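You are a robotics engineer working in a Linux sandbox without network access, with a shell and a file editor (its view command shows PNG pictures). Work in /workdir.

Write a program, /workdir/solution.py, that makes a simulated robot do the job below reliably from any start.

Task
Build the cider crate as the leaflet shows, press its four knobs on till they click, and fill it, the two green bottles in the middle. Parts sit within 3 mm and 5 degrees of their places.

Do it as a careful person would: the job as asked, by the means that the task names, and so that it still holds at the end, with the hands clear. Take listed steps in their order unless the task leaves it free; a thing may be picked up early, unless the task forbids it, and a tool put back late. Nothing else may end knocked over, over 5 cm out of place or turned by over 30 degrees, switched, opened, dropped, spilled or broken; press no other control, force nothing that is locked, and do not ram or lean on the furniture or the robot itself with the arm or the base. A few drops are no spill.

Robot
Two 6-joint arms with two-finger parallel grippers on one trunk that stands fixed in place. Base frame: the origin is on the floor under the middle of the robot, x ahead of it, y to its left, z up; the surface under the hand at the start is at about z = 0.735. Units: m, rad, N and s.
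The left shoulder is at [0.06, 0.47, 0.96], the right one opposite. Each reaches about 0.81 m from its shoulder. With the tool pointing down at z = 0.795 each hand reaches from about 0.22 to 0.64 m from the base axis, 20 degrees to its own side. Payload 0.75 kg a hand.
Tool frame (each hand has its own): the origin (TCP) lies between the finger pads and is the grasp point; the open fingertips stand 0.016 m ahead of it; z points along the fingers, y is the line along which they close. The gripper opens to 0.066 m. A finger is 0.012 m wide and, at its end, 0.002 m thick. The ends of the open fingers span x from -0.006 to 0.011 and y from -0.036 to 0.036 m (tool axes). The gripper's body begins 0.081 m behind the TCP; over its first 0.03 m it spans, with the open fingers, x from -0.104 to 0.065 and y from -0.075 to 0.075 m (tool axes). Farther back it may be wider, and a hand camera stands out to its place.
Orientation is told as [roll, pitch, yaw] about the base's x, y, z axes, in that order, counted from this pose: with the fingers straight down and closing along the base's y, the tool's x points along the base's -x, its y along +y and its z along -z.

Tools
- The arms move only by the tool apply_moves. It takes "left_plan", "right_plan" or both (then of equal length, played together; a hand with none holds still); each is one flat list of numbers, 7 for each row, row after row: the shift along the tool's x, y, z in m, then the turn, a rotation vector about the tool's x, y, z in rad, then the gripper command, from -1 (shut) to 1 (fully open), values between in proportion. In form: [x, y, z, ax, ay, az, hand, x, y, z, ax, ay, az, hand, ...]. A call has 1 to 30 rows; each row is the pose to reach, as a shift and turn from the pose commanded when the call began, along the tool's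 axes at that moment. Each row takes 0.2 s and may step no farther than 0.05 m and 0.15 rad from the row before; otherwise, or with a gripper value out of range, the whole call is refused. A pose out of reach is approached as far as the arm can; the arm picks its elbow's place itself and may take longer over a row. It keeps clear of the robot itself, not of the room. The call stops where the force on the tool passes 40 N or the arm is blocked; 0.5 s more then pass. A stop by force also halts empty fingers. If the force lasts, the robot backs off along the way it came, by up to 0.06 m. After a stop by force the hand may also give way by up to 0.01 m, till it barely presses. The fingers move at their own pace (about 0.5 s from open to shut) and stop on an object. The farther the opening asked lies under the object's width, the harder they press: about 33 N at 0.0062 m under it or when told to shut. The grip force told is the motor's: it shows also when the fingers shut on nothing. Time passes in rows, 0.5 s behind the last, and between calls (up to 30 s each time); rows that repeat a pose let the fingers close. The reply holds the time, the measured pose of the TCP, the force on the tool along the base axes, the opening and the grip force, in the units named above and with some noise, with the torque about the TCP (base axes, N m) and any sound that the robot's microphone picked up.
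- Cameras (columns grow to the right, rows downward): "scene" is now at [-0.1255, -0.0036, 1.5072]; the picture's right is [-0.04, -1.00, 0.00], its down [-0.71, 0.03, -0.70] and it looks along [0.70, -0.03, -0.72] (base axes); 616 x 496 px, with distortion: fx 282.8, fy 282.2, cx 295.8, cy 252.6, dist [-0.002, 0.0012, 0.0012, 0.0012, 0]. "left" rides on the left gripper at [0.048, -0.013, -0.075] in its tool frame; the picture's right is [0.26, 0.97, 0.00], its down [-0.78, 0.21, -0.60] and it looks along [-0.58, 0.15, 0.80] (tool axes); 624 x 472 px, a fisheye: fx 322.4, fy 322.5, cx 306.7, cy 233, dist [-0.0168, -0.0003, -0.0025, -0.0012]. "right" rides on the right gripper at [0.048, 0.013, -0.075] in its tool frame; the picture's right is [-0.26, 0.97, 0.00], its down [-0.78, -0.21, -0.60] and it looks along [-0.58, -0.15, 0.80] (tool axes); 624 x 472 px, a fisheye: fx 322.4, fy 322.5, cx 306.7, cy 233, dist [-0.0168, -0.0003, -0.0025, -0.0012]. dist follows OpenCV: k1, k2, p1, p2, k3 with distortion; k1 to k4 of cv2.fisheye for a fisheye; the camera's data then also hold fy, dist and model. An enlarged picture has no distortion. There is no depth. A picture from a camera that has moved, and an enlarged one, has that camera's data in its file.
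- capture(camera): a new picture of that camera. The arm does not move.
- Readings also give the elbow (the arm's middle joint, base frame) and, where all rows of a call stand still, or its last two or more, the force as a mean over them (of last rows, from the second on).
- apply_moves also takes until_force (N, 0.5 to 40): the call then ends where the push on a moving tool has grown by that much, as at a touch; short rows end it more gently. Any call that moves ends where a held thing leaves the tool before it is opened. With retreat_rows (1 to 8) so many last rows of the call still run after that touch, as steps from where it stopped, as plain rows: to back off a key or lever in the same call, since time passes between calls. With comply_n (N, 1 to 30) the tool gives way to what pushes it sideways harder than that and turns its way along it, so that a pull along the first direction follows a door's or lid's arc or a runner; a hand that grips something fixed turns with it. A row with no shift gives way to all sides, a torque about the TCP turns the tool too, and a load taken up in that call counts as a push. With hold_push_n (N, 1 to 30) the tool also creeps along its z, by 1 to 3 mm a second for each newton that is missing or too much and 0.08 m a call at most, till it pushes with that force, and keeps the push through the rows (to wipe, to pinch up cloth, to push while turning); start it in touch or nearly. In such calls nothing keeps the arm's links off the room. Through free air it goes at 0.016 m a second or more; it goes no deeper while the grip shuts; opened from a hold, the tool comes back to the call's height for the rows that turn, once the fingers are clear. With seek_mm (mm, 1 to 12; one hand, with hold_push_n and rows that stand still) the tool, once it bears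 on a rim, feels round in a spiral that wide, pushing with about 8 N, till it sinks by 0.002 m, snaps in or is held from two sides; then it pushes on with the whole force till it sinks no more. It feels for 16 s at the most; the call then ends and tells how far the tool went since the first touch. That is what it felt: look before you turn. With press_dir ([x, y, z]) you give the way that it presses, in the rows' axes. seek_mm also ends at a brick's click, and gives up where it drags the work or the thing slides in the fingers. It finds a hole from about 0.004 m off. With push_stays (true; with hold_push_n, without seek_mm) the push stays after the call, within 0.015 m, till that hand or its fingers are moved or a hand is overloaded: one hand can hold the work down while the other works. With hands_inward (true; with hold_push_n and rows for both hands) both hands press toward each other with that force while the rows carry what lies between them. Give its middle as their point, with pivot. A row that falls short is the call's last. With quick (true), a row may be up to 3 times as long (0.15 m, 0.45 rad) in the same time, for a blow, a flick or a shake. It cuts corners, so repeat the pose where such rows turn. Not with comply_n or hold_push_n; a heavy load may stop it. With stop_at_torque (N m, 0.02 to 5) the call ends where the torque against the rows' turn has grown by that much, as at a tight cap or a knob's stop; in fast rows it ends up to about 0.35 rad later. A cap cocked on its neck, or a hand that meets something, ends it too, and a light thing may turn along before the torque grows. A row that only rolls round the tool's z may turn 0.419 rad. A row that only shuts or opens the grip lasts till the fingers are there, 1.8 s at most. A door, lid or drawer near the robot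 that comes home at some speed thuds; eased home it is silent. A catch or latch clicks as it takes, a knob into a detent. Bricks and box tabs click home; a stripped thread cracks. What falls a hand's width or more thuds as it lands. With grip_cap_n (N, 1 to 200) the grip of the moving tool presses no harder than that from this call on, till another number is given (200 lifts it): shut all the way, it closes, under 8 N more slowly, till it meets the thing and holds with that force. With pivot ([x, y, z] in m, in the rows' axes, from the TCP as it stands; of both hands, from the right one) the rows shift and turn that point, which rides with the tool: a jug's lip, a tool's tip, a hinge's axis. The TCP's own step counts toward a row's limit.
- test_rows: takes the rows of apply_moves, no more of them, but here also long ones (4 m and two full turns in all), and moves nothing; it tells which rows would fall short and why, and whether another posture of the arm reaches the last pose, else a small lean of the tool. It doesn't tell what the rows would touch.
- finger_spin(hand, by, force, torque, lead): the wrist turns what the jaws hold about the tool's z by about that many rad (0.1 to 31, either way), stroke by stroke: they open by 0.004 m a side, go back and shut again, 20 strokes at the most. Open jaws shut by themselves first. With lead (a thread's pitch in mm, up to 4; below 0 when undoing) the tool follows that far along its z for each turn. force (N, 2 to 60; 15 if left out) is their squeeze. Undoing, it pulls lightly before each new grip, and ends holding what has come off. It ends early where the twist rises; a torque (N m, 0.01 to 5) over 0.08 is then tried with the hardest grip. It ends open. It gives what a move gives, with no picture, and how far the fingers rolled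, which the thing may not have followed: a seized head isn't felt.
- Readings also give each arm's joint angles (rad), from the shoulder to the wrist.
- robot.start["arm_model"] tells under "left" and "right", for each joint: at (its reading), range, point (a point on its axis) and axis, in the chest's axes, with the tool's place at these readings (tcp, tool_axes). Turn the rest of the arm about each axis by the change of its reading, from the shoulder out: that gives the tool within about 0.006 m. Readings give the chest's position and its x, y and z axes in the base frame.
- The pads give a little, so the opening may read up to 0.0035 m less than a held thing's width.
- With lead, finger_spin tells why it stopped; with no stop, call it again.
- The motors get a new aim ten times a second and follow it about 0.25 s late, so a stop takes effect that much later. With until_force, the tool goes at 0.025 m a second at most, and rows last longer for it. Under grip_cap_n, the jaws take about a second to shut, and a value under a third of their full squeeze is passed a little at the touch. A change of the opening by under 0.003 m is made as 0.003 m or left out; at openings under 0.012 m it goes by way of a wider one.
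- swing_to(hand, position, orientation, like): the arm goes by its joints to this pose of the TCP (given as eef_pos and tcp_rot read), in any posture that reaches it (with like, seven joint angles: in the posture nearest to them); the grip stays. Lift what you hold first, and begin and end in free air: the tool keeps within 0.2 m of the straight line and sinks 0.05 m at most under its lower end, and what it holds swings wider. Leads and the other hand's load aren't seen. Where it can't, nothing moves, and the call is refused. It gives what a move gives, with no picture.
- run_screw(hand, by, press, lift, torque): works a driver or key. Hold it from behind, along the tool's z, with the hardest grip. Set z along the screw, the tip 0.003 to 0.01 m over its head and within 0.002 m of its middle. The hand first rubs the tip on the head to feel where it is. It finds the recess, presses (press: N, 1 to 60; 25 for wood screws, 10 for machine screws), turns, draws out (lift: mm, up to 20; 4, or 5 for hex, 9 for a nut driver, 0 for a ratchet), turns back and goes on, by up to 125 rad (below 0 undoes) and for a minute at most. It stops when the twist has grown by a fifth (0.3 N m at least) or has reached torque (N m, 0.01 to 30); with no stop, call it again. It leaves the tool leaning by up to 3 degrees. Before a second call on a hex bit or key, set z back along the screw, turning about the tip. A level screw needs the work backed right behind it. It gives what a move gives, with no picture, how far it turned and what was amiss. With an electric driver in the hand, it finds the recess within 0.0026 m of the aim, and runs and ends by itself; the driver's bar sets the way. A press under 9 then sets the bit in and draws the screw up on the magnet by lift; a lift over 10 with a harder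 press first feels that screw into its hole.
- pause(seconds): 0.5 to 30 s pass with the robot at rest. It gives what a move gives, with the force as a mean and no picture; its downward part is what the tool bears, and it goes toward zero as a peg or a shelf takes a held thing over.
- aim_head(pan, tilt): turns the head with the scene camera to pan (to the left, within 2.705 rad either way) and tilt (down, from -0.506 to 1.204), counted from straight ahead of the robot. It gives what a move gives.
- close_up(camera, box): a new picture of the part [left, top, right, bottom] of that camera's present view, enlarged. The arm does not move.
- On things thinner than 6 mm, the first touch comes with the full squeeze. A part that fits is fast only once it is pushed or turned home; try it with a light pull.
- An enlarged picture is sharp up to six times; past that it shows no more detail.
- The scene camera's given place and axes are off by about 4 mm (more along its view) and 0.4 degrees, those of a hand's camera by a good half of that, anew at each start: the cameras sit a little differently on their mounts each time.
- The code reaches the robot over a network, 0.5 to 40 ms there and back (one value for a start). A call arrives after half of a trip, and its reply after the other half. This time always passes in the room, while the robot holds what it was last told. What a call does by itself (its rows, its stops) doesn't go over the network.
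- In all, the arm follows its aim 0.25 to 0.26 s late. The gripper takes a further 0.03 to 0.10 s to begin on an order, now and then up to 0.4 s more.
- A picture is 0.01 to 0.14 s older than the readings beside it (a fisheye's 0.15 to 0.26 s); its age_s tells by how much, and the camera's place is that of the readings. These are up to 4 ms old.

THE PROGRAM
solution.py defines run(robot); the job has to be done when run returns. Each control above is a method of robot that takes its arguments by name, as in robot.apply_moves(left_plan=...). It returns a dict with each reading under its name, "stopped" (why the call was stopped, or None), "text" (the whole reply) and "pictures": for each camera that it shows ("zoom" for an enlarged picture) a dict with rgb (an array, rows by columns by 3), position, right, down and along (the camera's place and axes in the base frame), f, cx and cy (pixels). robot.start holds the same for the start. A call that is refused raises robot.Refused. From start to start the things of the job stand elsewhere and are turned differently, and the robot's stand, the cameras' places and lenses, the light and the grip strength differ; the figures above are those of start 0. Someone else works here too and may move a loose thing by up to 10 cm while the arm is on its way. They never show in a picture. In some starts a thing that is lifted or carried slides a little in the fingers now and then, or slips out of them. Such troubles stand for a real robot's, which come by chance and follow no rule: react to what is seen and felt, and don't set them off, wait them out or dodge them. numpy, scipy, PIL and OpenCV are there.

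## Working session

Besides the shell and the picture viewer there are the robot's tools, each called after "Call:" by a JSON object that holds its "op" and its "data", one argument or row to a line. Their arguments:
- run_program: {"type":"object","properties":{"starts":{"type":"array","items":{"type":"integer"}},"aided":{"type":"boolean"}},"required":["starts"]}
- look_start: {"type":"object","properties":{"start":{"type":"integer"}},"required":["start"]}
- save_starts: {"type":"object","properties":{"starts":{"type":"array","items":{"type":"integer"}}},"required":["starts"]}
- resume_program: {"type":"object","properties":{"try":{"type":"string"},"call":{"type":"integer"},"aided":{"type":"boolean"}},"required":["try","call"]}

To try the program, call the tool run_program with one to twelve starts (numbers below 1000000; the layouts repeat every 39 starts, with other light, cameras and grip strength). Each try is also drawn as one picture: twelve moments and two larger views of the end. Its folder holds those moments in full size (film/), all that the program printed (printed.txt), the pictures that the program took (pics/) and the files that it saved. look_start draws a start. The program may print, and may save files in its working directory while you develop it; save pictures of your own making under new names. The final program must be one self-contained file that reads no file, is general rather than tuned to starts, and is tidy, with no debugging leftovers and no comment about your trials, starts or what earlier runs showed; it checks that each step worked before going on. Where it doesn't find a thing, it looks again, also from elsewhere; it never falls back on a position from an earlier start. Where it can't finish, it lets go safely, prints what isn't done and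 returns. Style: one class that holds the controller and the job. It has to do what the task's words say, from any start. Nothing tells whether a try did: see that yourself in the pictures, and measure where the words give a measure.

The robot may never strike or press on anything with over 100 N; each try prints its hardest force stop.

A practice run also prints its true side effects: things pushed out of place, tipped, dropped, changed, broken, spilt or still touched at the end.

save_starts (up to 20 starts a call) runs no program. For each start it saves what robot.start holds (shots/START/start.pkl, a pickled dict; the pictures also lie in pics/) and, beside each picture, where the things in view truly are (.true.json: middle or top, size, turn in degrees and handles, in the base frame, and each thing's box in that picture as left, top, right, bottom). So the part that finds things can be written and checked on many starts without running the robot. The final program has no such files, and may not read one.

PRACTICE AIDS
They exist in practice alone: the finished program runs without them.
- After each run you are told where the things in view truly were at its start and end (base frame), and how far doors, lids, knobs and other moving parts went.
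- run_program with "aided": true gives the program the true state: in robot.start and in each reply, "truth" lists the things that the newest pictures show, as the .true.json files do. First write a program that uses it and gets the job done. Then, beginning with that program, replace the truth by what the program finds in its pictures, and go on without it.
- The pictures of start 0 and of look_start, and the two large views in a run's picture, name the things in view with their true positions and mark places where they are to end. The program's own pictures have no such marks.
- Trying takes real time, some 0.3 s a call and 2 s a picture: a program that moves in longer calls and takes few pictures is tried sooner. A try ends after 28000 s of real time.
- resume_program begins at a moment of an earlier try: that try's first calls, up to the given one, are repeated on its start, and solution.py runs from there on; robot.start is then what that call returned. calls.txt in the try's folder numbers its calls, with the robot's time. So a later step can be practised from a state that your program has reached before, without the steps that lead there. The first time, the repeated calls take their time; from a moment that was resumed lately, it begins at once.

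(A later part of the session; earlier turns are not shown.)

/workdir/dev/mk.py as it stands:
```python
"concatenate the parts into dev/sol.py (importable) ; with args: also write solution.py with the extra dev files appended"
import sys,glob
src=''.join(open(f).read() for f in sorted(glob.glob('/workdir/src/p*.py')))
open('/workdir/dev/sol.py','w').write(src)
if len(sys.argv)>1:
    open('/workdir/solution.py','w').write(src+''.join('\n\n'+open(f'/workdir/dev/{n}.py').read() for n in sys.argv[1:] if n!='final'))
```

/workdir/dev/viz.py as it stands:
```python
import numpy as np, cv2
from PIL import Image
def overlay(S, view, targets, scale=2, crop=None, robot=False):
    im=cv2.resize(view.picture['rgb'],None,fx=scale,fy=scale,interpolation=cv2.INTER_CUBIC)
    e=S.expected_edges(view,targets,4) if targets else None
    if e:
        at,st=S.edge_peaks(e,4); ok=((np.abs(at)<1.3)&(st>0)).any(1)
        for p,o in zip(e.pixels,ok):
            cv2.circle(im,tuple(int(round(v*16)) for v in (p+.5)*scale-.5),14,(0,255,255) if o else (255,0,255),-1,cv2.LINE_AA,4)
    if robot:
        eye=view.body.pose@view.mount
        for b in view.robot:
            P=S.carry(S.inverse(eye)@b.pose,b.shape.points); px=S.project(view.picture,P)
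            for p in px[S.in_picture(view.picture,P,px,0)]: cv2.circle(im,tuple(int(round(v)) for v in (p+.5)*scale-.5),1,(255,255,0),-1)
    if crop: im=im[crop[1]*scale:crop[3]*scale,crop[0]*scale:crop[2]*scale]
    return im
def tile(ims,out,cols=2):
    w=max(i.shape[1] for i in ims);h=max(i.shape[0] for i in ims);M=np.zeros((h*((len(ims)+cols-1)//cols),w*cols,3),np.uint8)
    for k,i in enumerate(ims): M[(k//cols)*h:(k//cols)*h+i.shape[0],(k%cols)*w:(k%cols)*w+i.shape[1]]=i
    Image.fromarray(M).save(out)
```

```bash
cd /workdir && cat src/p2_finding.py src/p4_kit.py
```

```text
# ---------------------------------------------------------------- finding things by colour

CELL = 0.002                                        # side of a cell of the maps of the table
MAP_CORNER, MAP_SIZE = np.array([0.05, -0.95]), (500, 950)
MAP_POINTS = MAP_CORNER + CELL * np.moveaxis(np.indices(MAP_SIZE), 0, -1)

# What shows each kind from above: colour, half length, half width, height and least match.
MARKS = {
    "leaflet": ("white", 0.205, 0.008, 0.005, 0.20),
    "crate": ("warm", 0.125, 0.090, 0.014, 0.45),
    "long": ("warm", 0.123, 0.013, 0.015, 0.40),
    "short": ("green", 0.089, 0.013, 0.015, 0.40),
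    "divider": ("white", 0.066, 0.006, 0.062, 0.30),
    "bottle": ("warm", 0.014, 0.014, 0.166, 0.35),
    "knob": ("yellow", 0.012, 0.012, 0.014, 0.30),
}
ROUND = ("bottle", "knob")


def colour_masks(image):
    """Which pixels have the colours of the kit, once the picture is balanced on the table."""
    def hues(colours):
        red, green, blue = np.moveaxis(np.log(colours + 8), -1, 0)
        return red - green, blue - green, colours.max(-1)

    redness, blueness, level = hues(image)
    table = image[(redness > 0.22) & (blueness > -0.2) & (level > 50)]
    if len(table) > 5000:
        redness, blueness, level = hues(image * (RED / np.median(table, 0)).astype(np.float32))
    return {"table": (redness > 0.2) & (blueness > -0.15) & (level > 78),
            "warm": (np.abs(redness - 0.1) < 0.23) & (blueness < -0.06) & (level > 110),
            "yellow": (np.abs(redness - 0.1) < 0.25) & (blueness < -0.5) & (level > 90),
            "green": (redness < -0.2) & (blueness > -0.4) & (level > 70),
            "white": (np.abs(redness) < 0.15) & (blueness > -0.07) & (level > 120)}


def colour_map(views, colour, height):
    """Where a level plane shows the colour and no known thing or arm is in the way."""
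    points = np.dstack([MAP_POINTS, np.full(MAP_SIZE, TABLE + height)])
    result = np.zeros(MAP_SIZE, bool)
    for view in views:
        eye = view.body.pose @ view.mount
        seen = carry(inverse(eye), points)
        pixels = project(view.picture, seen)
        shown = sample(colour_masks(view.image)[colour].astype(np.float32), pixels) > 0.5
        shown &= in_picture(view.picture, seen, pixels, 1) & ~result
        rays = points[shown] - eye[:3, 3]
        depth, _, owner = cast(view.things + view.robot, eye[:3, 3], unit(rays))
        shown[shown] = (owner < 0) | (depth > length(rays) + 0.03)
        result |= shown
    return result


def sightings(views, kind, table, count):
    """The likeliest places of things of a kind that stand on the table, the best one first."""
    colour, half_length, half_width, height, least = MARKS[kind]
    shown = colour_map(views, colour, height).astype(np.float32)
    rim = 0.007
    half = int((np.hypot(half_length, half_width) + 2 * rim) / CELL)
    offsets = CELL * (np.moveaxis(np.indices((2 * half + 1,) * 2), 0, -1) - half)
    best, best_yaw = np.zeros((2, *MAP_SIZE))
    for yaw in [0.0] if kind in ROUND else np.radians(np.arange(-180, 0, 4)):
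        local = np.abs(offsets @ about(2, yaw)[:2, :2])
        outside = (length(local) - half_length if kind in ROUND else
                   (local - (half_length, half_width)).max(-1))
        inner, ring = outside < 0, (outside > 0.002) & (outside < 0.002 + rim)
        match = cv2.filter2D(shown, -1, (inner / inner.sum() - ring / ring.sum()).astype(np.float32))
        best_yaw[match > best] = yaw
        best = np.maximum(match, best)
    best *= table > 0.01
    places = []
    while len(places) < count and best.max() > least:
        cell = np.unravel_index(best.argmax(), MAP_SIZE)
        places.append(upright(*MAP_POINTS[cell], TABLE, best_yaw[cell]))
        local = np.abs((MAP_POINTS - MAP_POINTS[cell]) @ places[-1][:2, :2])
        best[(local < (half_length + 0.008, half_width + 0.008)).all(-1)] = 0
    return places


def glass_colour(views, bottle):
    """Whether a bottle is green or brown, from its neck and shoulder."""
    angle, height = np.meshgrid(np.linspace(0, 2 * np.pi, 24), np.linspace(0.10, 0.155, 12))
    radius = np.interp(height, (0.099, 0.138), (BOTTLE_RADIUS, 0.012))
    points = carry(bottle.pose, np.dstack([radius * np.cos(angle), radius * np.sin(angle), height]))
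    votes = 0
    for view in views:
        eye = view.body.pose @ view.mount
        seen, rays = carry(inverse(eye), points), (points - eye[:3, 3]).reshape(-1, 3)
        pixels = project(view.picture, seen)
        clear = cast(view.things + view.robot, eye[:3, 3], unit(rays))[0] > length(rays) - 0.002
        colours = sample(view.image, pixels)[in_picture(view.picture, seen, pixels) &
                                             clear.reshape(angle.shape)]
        votes += np.sign(colours[:, 1] - colours[:, 0]).sum()
    return "green" if votes > 0 else "brown"


def turn_in_slot(view, place, others):
    """How far a divider is turned from its place, going by the dark gaps beside its top.

    Only what shows against the crate counts, since the bottles mirror the divider.
    """
    angles = np.radians(np.arange(-10, 10.1, 0.5))
    along, side, across = np.meshgrid(np.arange(-0.062, 0.063, 0.001), (-1, 1), (0, 0.0024, 0.0045))
    top = np.stack([along, side * across, 0 * along + DIVIDER_HEIGHT], -1).reshape(-1, 3)
    points, eye = carry(place @ upright(0, 0, 0, angles), top), view.body.pose @ view.mount
    light = np.log(20 + sample(view.image, project(view.picture, carry(inverse(eye), points))).min(-1))
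    steps = np.clip(np.minimum(light[:, 0::3], light[:, 1::3]) - light[:, 2::3], -0.3, 1)
    bodies, rays = others + view.robot, (points[:, 1::3] - eye[:3, 3]).reshape(-1, 3)
    depth, _, owner = cast(bodies, eye[:3, 3], unit(rays))
    glass = [number for number, body in enumerate(bodies) if body.glass]
    clear = (depth > length(rays) + 0.002) & ~np.isin(owner, glass)
    return angles[((steps * clear.reshape(steps.shape)).sum(1) - 100 * angles ** 2).argmax()]


def table_top(view):
    """Map of how far inside the table's edge each cell lies; the table stands square to the robot."""
    shown = colour_map([view], "table", 0)
    rows = slice(175, 350)
    for _ in range(2):
        columns = best_stretch(shown[rows].mean(0))
        rows = best_stretch(shown[:, columns].mean(1))
    inside = np.zeros(MAP_SIZE, np.uint8)
    inside[rows, columns] = 1
    return CELL * cv2.distanceTransform(inside, cv2.DIST_L2, 5)


def best_stretch(shares):
    """The run of a map's rows or columns in which a good share of the cells is marked."""
    total = np.cumsum(shares - 0.3)
    end = (total - np.minimum.accumulate(total)).argmax()
    return slice(total[:end + 1].argmin() + 1, end + 1)


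# ---------------------------------------------------------------- the kit and its leaflet

def part(count, width=0.0, weight=0.0, top=0.0, grip=0.0, offsets=(0,), leans=(0,), room=(0, 0)):
    """How many there are, and how to handle one.

    width: where it is gripped; weight: in N; top: its height; grip: the height that the
    fingertips reach down to; offsets along it and leans (degrees): the grips to choose from;
    room: half length and width of the patch that the hand needs round it.
    """
    return Record(**locals())


SLAT_LEANS = (0, 10, 20, 30, 40)
KIT = {
    "leaflet": part(1),
    "rack": part(1),
    "crate": part(1, 0.006, 2.8, BOARD_TOP, 0.044, (0, -0.018, -0.03), (0, 12, 24, 35, 42, 48, 54)),
    "divider": part(2, 0.006, 0.2, DIVIDER_HEIGHT, 0.036, (-0.022, 0.022, -0.036, 0.036),
                    (0, 12, 24, 36), (0.07, 0.05)),
    "short": part(4, SLAT_WIDTH, 0.2, SLAT_HEIGHT, 0.004, (0, -0.03, 0.03, -0.042, 0.042),
                  SLAT_LEANS, (0.03, 0.06)),
    "long": part(4, SLAT_WIDTH, 0.3, SLAT_HEIGHT, 0.004, (0, -0.03, 0.03, -0.064, 0.064),
                 SLAT_LEANS, (0.03, 0.06)),
    "knob": part(4, 2 * KNOB_RADIUS, 0.1, KNOB_HEIGHT, 0.005, (0,), (0, 12, 24, 34, 42), (0.04, 0.04)),
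    "bottle": part(6, 0.028, 3.9, BOTTLE_HEIGHT, 0.145, (0,), (0, 10, 20, 30, 38, 45, 52), (0.04, 0.04)),
}
FINGER_ROOM = 0.014                     # how much wider than a thing the fingers open round it
ELBOW_ROOM = 0.16                       # a bottle that is nearer to a thing may be in the hand's way
HOVER = 0.016                           # how high a thing waits above where it will first touch
WALL_TOP = FLOOR_TOP + 4 * SLAT_HEIGHT

# The leaflet's steps: kind, the height it rests at, the heights at which it meets its guides,
# and its places (x, y, yaw) in the crate.
SHORT_SIDES = [(x, 0, np.pi / 2) for x in (-POST_X, POST_X)]
LONG_SIDES = [(0, y, 0) for y in (-POST_Y, POST_Y)]
STEPS = [
    ("divider", FLOOR_TOP, (BOARD_TOP, BOARD_TOP - 0.03), [(x, 0, np.pi / 2) for x in (-SLOT_X, SLOT_X)]),
    ("short", FLOOR_TOP, (POST_TOP,), SHORT_SIDES),
    ("long", FLOOR_TOP + SLAT_HEIGHT, (POST_TOP,), LONG_SIDES),
    ("short", FLOOR_TOP + 2 * SLAT_HEIGHT, (POST_TOP,), SHORT_SIDES),
    ("long", FLOOR_TOP + 3 * SLAT_HEIGHT, (POST_TOP,), LONG_SIDES),
    ("knob", WALL_TOP, (POST_TOP,), list(product((-POST_X, POST_X), (-POST_Y, POST_Y), (0,)))),
    ("bottle", FLOOR_TOP, (WALL_TOP,), list(product((-CELL_X, 0, CELL_X), (-CELL_Y, CELL_Y), (0,)))),
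]
SITES = [Record(step=step, kind=kind, pose=upright(x, y, level, yaw), name=(step, x, y),
                entries=[rim - level for rim in rims],
                glass=("brown" if x else "green") if kind == "bottle" else None)
         for step, (kind, level, rims, places) in enumerate(STEPS) for x, y, yaw in places]
SITE_NAMED = {site.name: site for site in SITES}

# What it costs, in the units of strain, to handle a thing once more.
HANDLING = {"crate": 4.0, "short": 2.0, "long": 2.0, "knob": 2.0, "bottle": 3.0}
HOPELESS = 100.0
HEAVY = 2.0                             # N


def grips_for(kind):
    """The tool poses, in a thing's own frame, at which it may be held, and what each costs."""
    spec = KIT[kind]
    offset, lean = (grid.ravel() for grid in np.meshgrid(spec.offsets, np.radians(spec.leans)))
    tips = np.column_stack([offset, 0 * offset, spec.grip + 0.005 * np.sin(lean)])
    tools = tool_at(tips, 0.0, lean) @ pose((-0.0035, 0, -0.016))
    tools[:, 0, 3] += 0.011 * np.sin(lean)
    return tools, (10 + 15 * spec.weight) * np.abs(offset) + 1.5 * lean ** 2


def turns_of(kind):
    """The turns about its upright axis that leave a thing looking the same."""
    count = 24 if kind in ROUND else 2
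    return upright(0, 0, 0, np.linspace(0, 2 * np.pi, count, endpoint=False))


def all_grips(kind):
    """The tool poses for every turn (rows) and grip (columns) of a thing, and the grips' costs."""
    grips, costs = grips_for(kind)
    return turns_of(kind)[:, None] @ grips, costs


def room_in_crate(kind, where, step):
    """For all grips on a thing in the crate, the cost of the hand's want of room at that step."""
    frame = upright(0.5, 0, TABLE)
    built = [body_of(SHAPES[site.glass or site.kind], frame @ site.pose) for site in SITES if site.step < step]
    hand = hand_skin(round(1000 * (KIT[kind].width + FINGER_ROOM)))
    maps = height_maps([body_of(SHAPES["crate"], frame), *built])
    return crowding(maps, carry(frame @ where @ all_grips(kind)[0], hand))


def rough_effort(arm, kind, places, room, rise, tops=None):
    """The cost of holding a thing above many places (rows) in each grip, by reach and by tall things."""
    grips, costs = all_grips(kind)
    usable = np.isfinite(costs + room) & np.ones(grips.shape[:2], bool)
    tools = raised(places, rise)[:, None] @ grips[usable]
    costs = (np.broadcast_to(costs + room, usable.shape)[usable] + stretch(arm, tools, KIT[kind].weight) +
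             (np.maximum(0.34 - length(wrist_of(arm, tools)), 0) / 0.05) ** 2)
    if tops is not None:
        palms = carry(tools, [(-0.02, 0, -0.1)])[..., 0, :]
        low = (tops < palms[..., 2].min(initial=np.inf) - rise - 0.04).astype(np.uint8)
        costs[CELL * read_map(cv2.distanceTransform(low, cv2.DIST_L2, 5), palms) < 0.095] = np.inf
    result = np.full((len(places), *usable.shape), np.inf)
    result[:, usable] = costs
    return result.min(1)


def alike(a, b, distance):
    """Whether two poses of the crate are much the same, either way round."""
    return length((a - b)[:3, 3]) < distance and abs(wrap(yaw_of(a) - yaw_of(b), np.pi)) < 9 * distance


def footprint(form, frames, half=None):
    """Middles, axes and half sizes of a shape's outline on the table, or of a patch round it."""
    half = (form.high - form.low)[:2] / 2 if half is None else np.array(half)
    return carry(frames, [form.middle])[..., 0, :2], frames[..., :2, :2], half + 0.006


def overlap(many, one):
    (middles, axes, half), (middle, other_axes, other_half) = many, one
    gap, mixed = middles - middle, np.abs(axes.swapaxes(-1, -2) @ other_axes)
    return ((np.abs(np.einsum("...i,...ij->...j", gap, axes)) < half + mixed @ other_half).all(-1) &
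            (np.abs(gap @ other_axes) < other_half + half @ mixed).all(-1))


def in_the_way(thing, frames, other):
    """At which of the frames a thing would overlap another, or leave no room to grip either."""
    mine = footprint(thing.shape, frames), footprint(thing.shape, frames, KIT[thing.kind].room)
    theirs = footprint(other.shape, other.pose), footprint(other.shape, other.pose, KIT[other.kind].room)
    return overlap(mine[0], theirs[0]) | overlap(mine[1], theirs[0]) | overlap(mine[0], theirs[1])


def spots_on(table, form, spacing, headings):
    """A grid of poses at which a shape stands wholly on the table, and its middle well inside."""
    grid = np.meshgrid(np.arange(0.24, 0.6, spacing), np.arange(-0.7, 0.7, spacing),
                       np.arange(headings) * np.pi / headings)
    frames = upright(grid[0].ravel(), grid[1].ravel(), TABLE, grid[2].ravel())
    corners = carry(frames, np.where(CORNERS, form.high, form.low))
    return frames[(read_map(table, corners).min(-1) > 0.004) & (read_map(table, frames[:, :3, 3]) > 0.04)]
```

```bash
cd /workdir && cat src/p3_arms.py; python dev/mk.py final; awk 'length>120' solution.py | wc -l; python -m pyflakes solution.py 2>&1 | head; wc -l solution.py; rm -rf dev/src_bak_12; cp -r src dev/src_bak_12
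```

```text
# ---------------------------------------------------------------- arms

UPPER_ARM, FOREARM, HAND, CRANK = 0.3059, 0.300, 0.1997, 0.1957
FULL_OPENING = 0.066
FARTHEST = 0.592                        # from shoulder to wrist
EASY_BURDEN, TOP_BURDEN = 10.0, 10.7    # N m; past the second the shoulder's motor cannot lift
JOINT_LOW = np.array([-2.0, -1.6, 0.3, -2.4, 0.22, -2.9])
JOINT_HIGH = np.array([2.0, 1.2, 2.7, 2.4, 2.1, 2.9])
STIFFNESS = np.array([80.0, 265.0, 227.0, 55.0, 105.0, 55.0])       # N m per rad

# The robot's platform under its arms, the gap that the robot keeps to it, and the hand's corners.
PLATFORM, SHYNESS = np.array(list(product((0, 0.16), (-0.7, 0.7), [0.82]))), 0.02
KNUCKLES = np.array([(x, side * y, z) for side in (-1, 1) for x, y, z in (
    (-0.024, 0.075, -0.081), (0.030, 0.075, -0.081), (0.066, 0.030, -0.066), (-0.106, 0.028, -0.081))])

# An arm's errors: six joint offsets, a shift of its base, a lasting offset of the tool, and a
# passing one that holds only near the posture and load at which it was seen.
ERROR_SPREAD = np.array([0.02, 0.025, 0.03, 0.05, 0.05, 0.05] + [0.005] * 3 +
                        [0.003] * 3 + [0.03] * 3 + [0.0012] * 3 + [0.005] * 3)
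PASSING = slice(15, 21)


def link_poses(arm, joints):
    """Poses of upper arm, forearm and tool, as the joint readings have them."""
    q = np.moveaxis(joints, -1, 0)
    swing = about(2, q[0])
    upper, fore = swing @ about(1, q[1] + CRANK), swing @ about(1, q[1] + q[2])
    tool = fore @ about(2, q[3]) @ about(1, q[4]) @ about(2, q[5])
    elbow = arm.shoulder + UPPER_ARM * upper[..., 2]
    return (pose(arm.shoulder, upper), pose(elbow, fore),
            pose(elbow + FOREARM * fore[..., 2] + HAND * tool[..., 2], tool))


def wrist_of(arm, tools):
    return tools[..., :3, 3] - HAND * tools[..., :3, 2] - arm.shoulder


def joints_of(arm, tools):
    """The joint readings at which the tool reads these poses; the arm stretches if out of reach."""
    x, y, z = np.moveaxis(wrist_of(arm, tools), -1, 0)
    square = x * x + y * y + z * z
    bend = np.arccos(np.clip((square - UPPER_ARM ** 2 - FOREARM ** 2) / (2 * UPPER_ARM * FOREARM), -1, 1))
    lean = (np.arctan2(np.hypot(x, y), z) -
            np.arctan2(FOREARM * np.sin(bend), UPPER_ARM + FOREARM * np.cos(bend)))
    swing = np.arctan2(y, x)
    m = (about(2, swing) @ about(1, lean + bend)).swapaxes(-1, -2) @ tools[..., :3, :3]
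    return np.stack([swing, lean - CRANK, bend + CRANK, np.arctan2(m[..., 1, 2], m[..., 0, 2]),
                     np.arccos(np.clip(m[..., 2, 2], -1, 1)),
                     np.arctan2(m[..., 2, 1], -m[..., 2, 0])], -1)


def true_tool(arm, joints, errors):
    tool = link_poses(arm, joints + errors[:6])[2]
    return shifted(tool, errors[6:9]) @ untwist(errors[9:15] + errors[PASSING])


def joints_for(arm, tools):
    """The joint readings at which the tool truly has these poses, as far as its errors are known."""
    errors = arm.errors
    tools = shifted(tools, -errors[6:9]) @ inverse(untwist(errors[9:15] + errors[PASSING]))
    return joints_of(arm, tools) - errors[:6]


def error_slopes(arm):
    """How the tool's true pose, along its own axes, depends on the arm's errors."""
    back = inverse(true_tool(arm, arm.joints, arm.errors))
    return np.array([twist(back @ true_tool(arm, arm.joints, arm.errors + 1e-6 * change))
                     for change in np.eye(len(arm.errors))]).T / 1e-6


def joint_lag(arm, joints, headings, load):
    """How far the aim must lead the joints to bear gravity, friction and a load (N, downward)."""
    _, fore, tool = link_poses(arm, joints)
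    nudged = link_poses(arm, joints[:, None] + 1e-6 * np.eye(6))[2]
    lever = (nudged[..., 2, 3] - tool[:, None, 2, 3]) / 1e-6
    hand_out = -lever[:, 2] - FOREARM * length(fore[:, :2, 2])
    outer = -lever[:, 2] - 0.7 * hand_out
    whole = lever[:, 2] - lever[:, 1] + 0.55 * outer + 0.035 * hand_out
    sag = lever * (0, 0, 0, 0.041, 0.017, 0)
    sag[:, 1], sag[:, 2] = -0.042 * whole - 0.004, 0.022 - 0.105 * outer
    friction = np.tile((0.0017, 0.006, 0.006, 0.0027, 0.0032, 0.0025), (len(joints), 1))
    friction[:, 1] += 0.020 * whole + 0.4 * abs(load * lever[:, 1]) / STIFFNESS[1] * (load > 0)
    return sag + headings * friction + load * lever / STIFFNESS


def gentle_joints(arm, frame, goal, span):
    """Joint readings that bring a frame on the tool close to its goal, sparing stiff joints.

    Turning the shoulder or elbow back through its friction jolts the hand, so the wrist makes
    up for them where a little height and tilt are the only price. span weighs the heading.
    """
    joints = joints_for(arm, goal @ inverse(frame))
    nearby = [true_tool(arm, joints + 1e-6 * change, arm.errors) @ frame for change in np.eye(6)]
    slopes = np.array([(*(near - goal)[:3, 3], *turn_of(near @ inverse(goal))) for near in nearby])
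    slopes = (slopes * (1, 1, 0.4, 0.06, 0.06, span)).T / 1e-6
    options = []
    for shoulder, elbow in product((False, True), repeat=2):
        still = np.array([False, shoulder, elbow, False, False, False])
        change = still * (arm.joints - joints)
        change[~still] = np.linalg.lstsq(slopes[:, ~still], -slopes @ change, rcond=None)[0]
        reversing = (joints + change - arm.joints) * arm.headings < -1e-6
        jolt = reversing[1:3] @ (0.001, 0.0005) + 0.02 * np.abs(joints + change - arm.joints)[1:3].sum()
        options.append((length(slopes @ change) + jolt, joints + change))
    return min(options, key=lambda option: option[0])[1]


def burden(arm, tools, load):
    """The moment on the shoulder, from the arm's own weight and from a load in N."""
    wrist = wrist_of(arm, tools)
    out = length(wrist[..., :2])
    bend = np.arccos(np.minimum(length(wrist) / (UPPER_ARM + FOREARM), 1))
    elbow = UPPER_ARM * np.sin(np.arctan2(out, wrist[..., 2]) - bend)
    tip = out + HAND * (tools[..., :2, 2] * wrist[..., :2]).sum(-1) / out
    return 8.47 * elbow + 7.52 * out + (3.92 + load) * tip - 0.11


def stretch(arm, tools, load):
    """The cost of reaching so far with a load: 0 when easy, infinite when it is too much."""
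    away, moment = length(wrist_of(arm, tools)), burden(arm, tools, load)
    cost = (np.maximum(away - 0.55, 0) / 0.024) ** 2 + (np.maximum(moment - EASY_BURDEN, 0) / 0.4) ** 2
    return np.where((away < FARTHEST) & (moment < TOP_BURDEN), cost, np.inf)


def strain(arm, tools, load):
    """How awkward tool poses are for an arm: by reach, by the joints' ranges and by the platform."""
    joints = joints_for(arm, tools)
    slack = np.minimum(joints - JOINT_LOW, JOINT_HIGH - joints) / (0.3, 0.2, 0.3, 1.3, 0.35, 1.2)
    gap, near = np.ones(slack.shape[:-1]), tools[..., 0, 3] < 0.36
    corners = carry(link_poses(arm, joints[near])[2], KNUCKLES) - PLATFORM.max(0) - SHYNESS
    gap[near] = corners.max(-1).min(-1) / 0.015
    slack = np.concatenate([slack, gap[..., None]], -1)
    cost = (np.clip(1 - slack, 0, None) ** 2).sum(-1) + stretch(arm, tools, load)
    return np.where((slack.min(-1) < 0) | (joints[..., 2] < CRANK + 0.4), np.inf, cost)


def tool_at(place, yaw, lean=0.0):
    """A tool pose whose fingers lean from straight down toward the heading yaw."""
    return pose(place, about(2, yaw) @ about(1, -np.asarray(lean)) @ DOWN)


def sweep(arm, start, end, step):
    """Tool poses from one pose to another, by the way round that the wrist can roll."""
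    bearings = [np.arctan2(*wrist_of(arm, tool)[1::-1]) for tool in (start, end)]
    rolls = [wrap(yaw_of(tool) - bearing) for tool, bearing in zip((start, end), bearings)]
    spin = rolls[1] + bearings[1] - rolls[0] - bearings[0]
    rest = turn_of(start[:3, :3].T @ about(2, -spin) @ end[:3, :3])
    shift = end[:3, 3] - start[:3, 3]
    count = int(np.ceil(max(length(shift), 0.22 * np.hypot(spin, length(rest)), 1e-6) / step))
    share = np.arange(1, count + 1)[:, None] / count
    return pose(start[:3, 3] + share * shift,
                about(2, share[:, 0] * spin) @ start[:3, :3] @ turn(share * rest))


def within_reach(arm, tools, reach):
    """The poses, drawn in level toward the shoulder wherever the wrist would be too far out."""
    wrist = wrist_of(arm, tools)
    allowed = np.sqrt(np.maximum(reach ** 2 - wrist[..., 2] ** 2, 0.01))
    excess = np.maximum(length(wrist[..., :2]) - allowed, 0)
    return shifted(tools, -excess[..., None] * unit(wrist * (1, 1, 0)))


def within_strength(arm, tools, load):
    """The poses, drawn in level toward the shoulder wherever it could not lift the load."""
    too_much = burden(arm, tools, load) > TOP_BURDEN - 0.02
    for _ in range(3):
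        excess = too_much * (burden(arm, tools, load) - TOP_BURDEN + 0.3) / 25
        tools = shifted(tools, -excess[..., None] * unit(wrist_of(arm, tools) * (1, 1, 0)))
    return tools


def slowed(arm, joints):
    """Rows of joint readings, with more put in wherever a burdened shoulder has to rise."""
    rows = [arm.joints]
    for row in joints:
        step = row - rows[-1]
        spare = TOP_BURDEN + 0.2 - burden(arm, link_poses(arm, rows[-1])[2], arm.load)
        count = 1 + int(max(-step[1], 0) / max(0.02 * spare, 0.005))
        rows += [row - step * k / count for k in reversed(range(count))]
    return np.array(rows[1:])


# ---------------------------------------------------------------- room to move

MARGINS = np.array([0.0, 0.002, 0.004, 0.008, 0.014, 0.022])
CROWDING = np.array([np.inf, 3.0, 1.5, 0.7, 0.3, 0.1, 0.0])     # cost by the number of margins kept


def solids(form):
    """Point sets whose hulls together cover a shape; cones come in slices."""
    angle = np.linspace(0, 2 * np.pi, 12, endpoint=False)
    circle = 1.02 * np.column_stack([np.cos(angle), np.sin(angle), 0 * angle])
    result = []
    for corners in form.corners:
        lower, upper = corners[0::2], corners[1::2]
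        count = 1 + int(length((upper - lower)[:, :2]).max() / 0.01)
        result += [np.vstack([lower + (upper - lower) * (k + j) / count for j in (0, 1)])
                   for k in range(count)]
    for x, y, z0, z1, r0, r1 in form.cones[:, :6]:
        count = 1 + int(min(abs(r1 - r0), z1 - z0) / 0.004)
        rims = [(x, y, z0 + (z1 - z0) * k / count) + (r0 + (r1 - r0) * k / count) * circle
                for k in range(count + 1)]
        result += [np.vstack(pair) for pair in zip(rims, rims[1:])]
    return result


def height_maps(bodies):
    """For each of the margins, the height below which a point comes too near to a body or the robot."""
    top = np.zeros(MAP_SIZE, np.float32)
    pieces = [PLATFORM] + [carry(body.pose, solid) for body in bodies for solid in solids(body.shape)]
    for piece in sorted(pieces, key=lambda points: points[:, 2].max()):
        cells = np.rint(16 * (piece[:, 1::-1] - MAP_CORNER[::-1]) / CELL).astype(np.int32)
        cv2.fillConvexPoly(top, cv2.convexHull(cells), piece[:, 2].max(), shift=4)
    maps = [np.maximum(top, np.float32(TABLE - 0.001))]
    for margin, more in zip(MARGINS[1:], np.diff(MARGINS)):
        radius = round(more / CELL)
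        disc = np.hypot(*np.indices((2 * radius + 1,) * 2) - radius) < radius + 0.3
        top = cv2.dilate(top, disc.astype(np.uint8))
        maps.append(np.maximum(top + np.float32(0.3 * margin), maps[0]))
    return np.array(maps)


def read_map(maps, points):
    cells = np.rint((points[..., :2] - MAP_CORNER) / CELL).astype(int)
    return maps[..., cells[..., 0].clip(0, MAP_SIZE[0] - 1), cells[..., 1].clip(0, MAP_SIZE[1] - 1)]


def crowding(maps, points):
    """Cost of how near each set of points comes to the bodies: infinite where it touches one."""
    return CROWDING[(points[..., 2] > read_map(maps, points)).all(-1).sum(0)]


def skin(form, spacing=0.012):
    """Points all over a shape's surface, close enough that no post can pass between them."""
    points = [form.points[::2]]
    for corners, face in product(form.corners, BLOCK_FACES):
        a, b, c, d = corners[face]
        u, v = (np.linspace(0, 1, 2 + int(length(side) / spacing))[:, None] for side in (b - a, c - a))
        near, far = a + u * (b - a), c + u * (d - c)
        points.append((near + v[:, None] * (far - near)).reshape(-1, 3))
    points = np.concatenate(points)
    return points[np.unique(np.rint(points / (spacing / 2)), axis=0, return_index=True)[1]]


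@lru_cache(maxsize=None)
def hand_skin(opening_mm):
    """Points on the hand, and across the root of the fingers, where no post can enter."""
    root = shape([block((-0.02, -0.02, -0.062), (0.026, 0.02, -0.06), METAL)])
    return np.vstack([skin(hand_shape(opening_mm)), skin(root)])


def arm_points(arm, tools, opening):
    """Points of the hand and along the forearm's underside, for each pose of the tool."""
    fore = link_poses(arm, joints_for(arm, tools) + arm.errors[:6])[1]
    under = [(0.036, y, z) for y in (-0.025, 0, 0.025) for z in np.linspace(0.1, FOREARM + 0.03, 12)]
    return np.concatenate([carry(tools, hand_skin(round(1000 * opening))), carry(fore, under)], -2)
0
python3.13: No module named pyflakes
2233 solution.py
```

```bash
cd /workdir && python -c "import ast;ast.parse(open('solution.py').read())" && grep -c "dev/\|pickle" solution.py
```

```text
0
```

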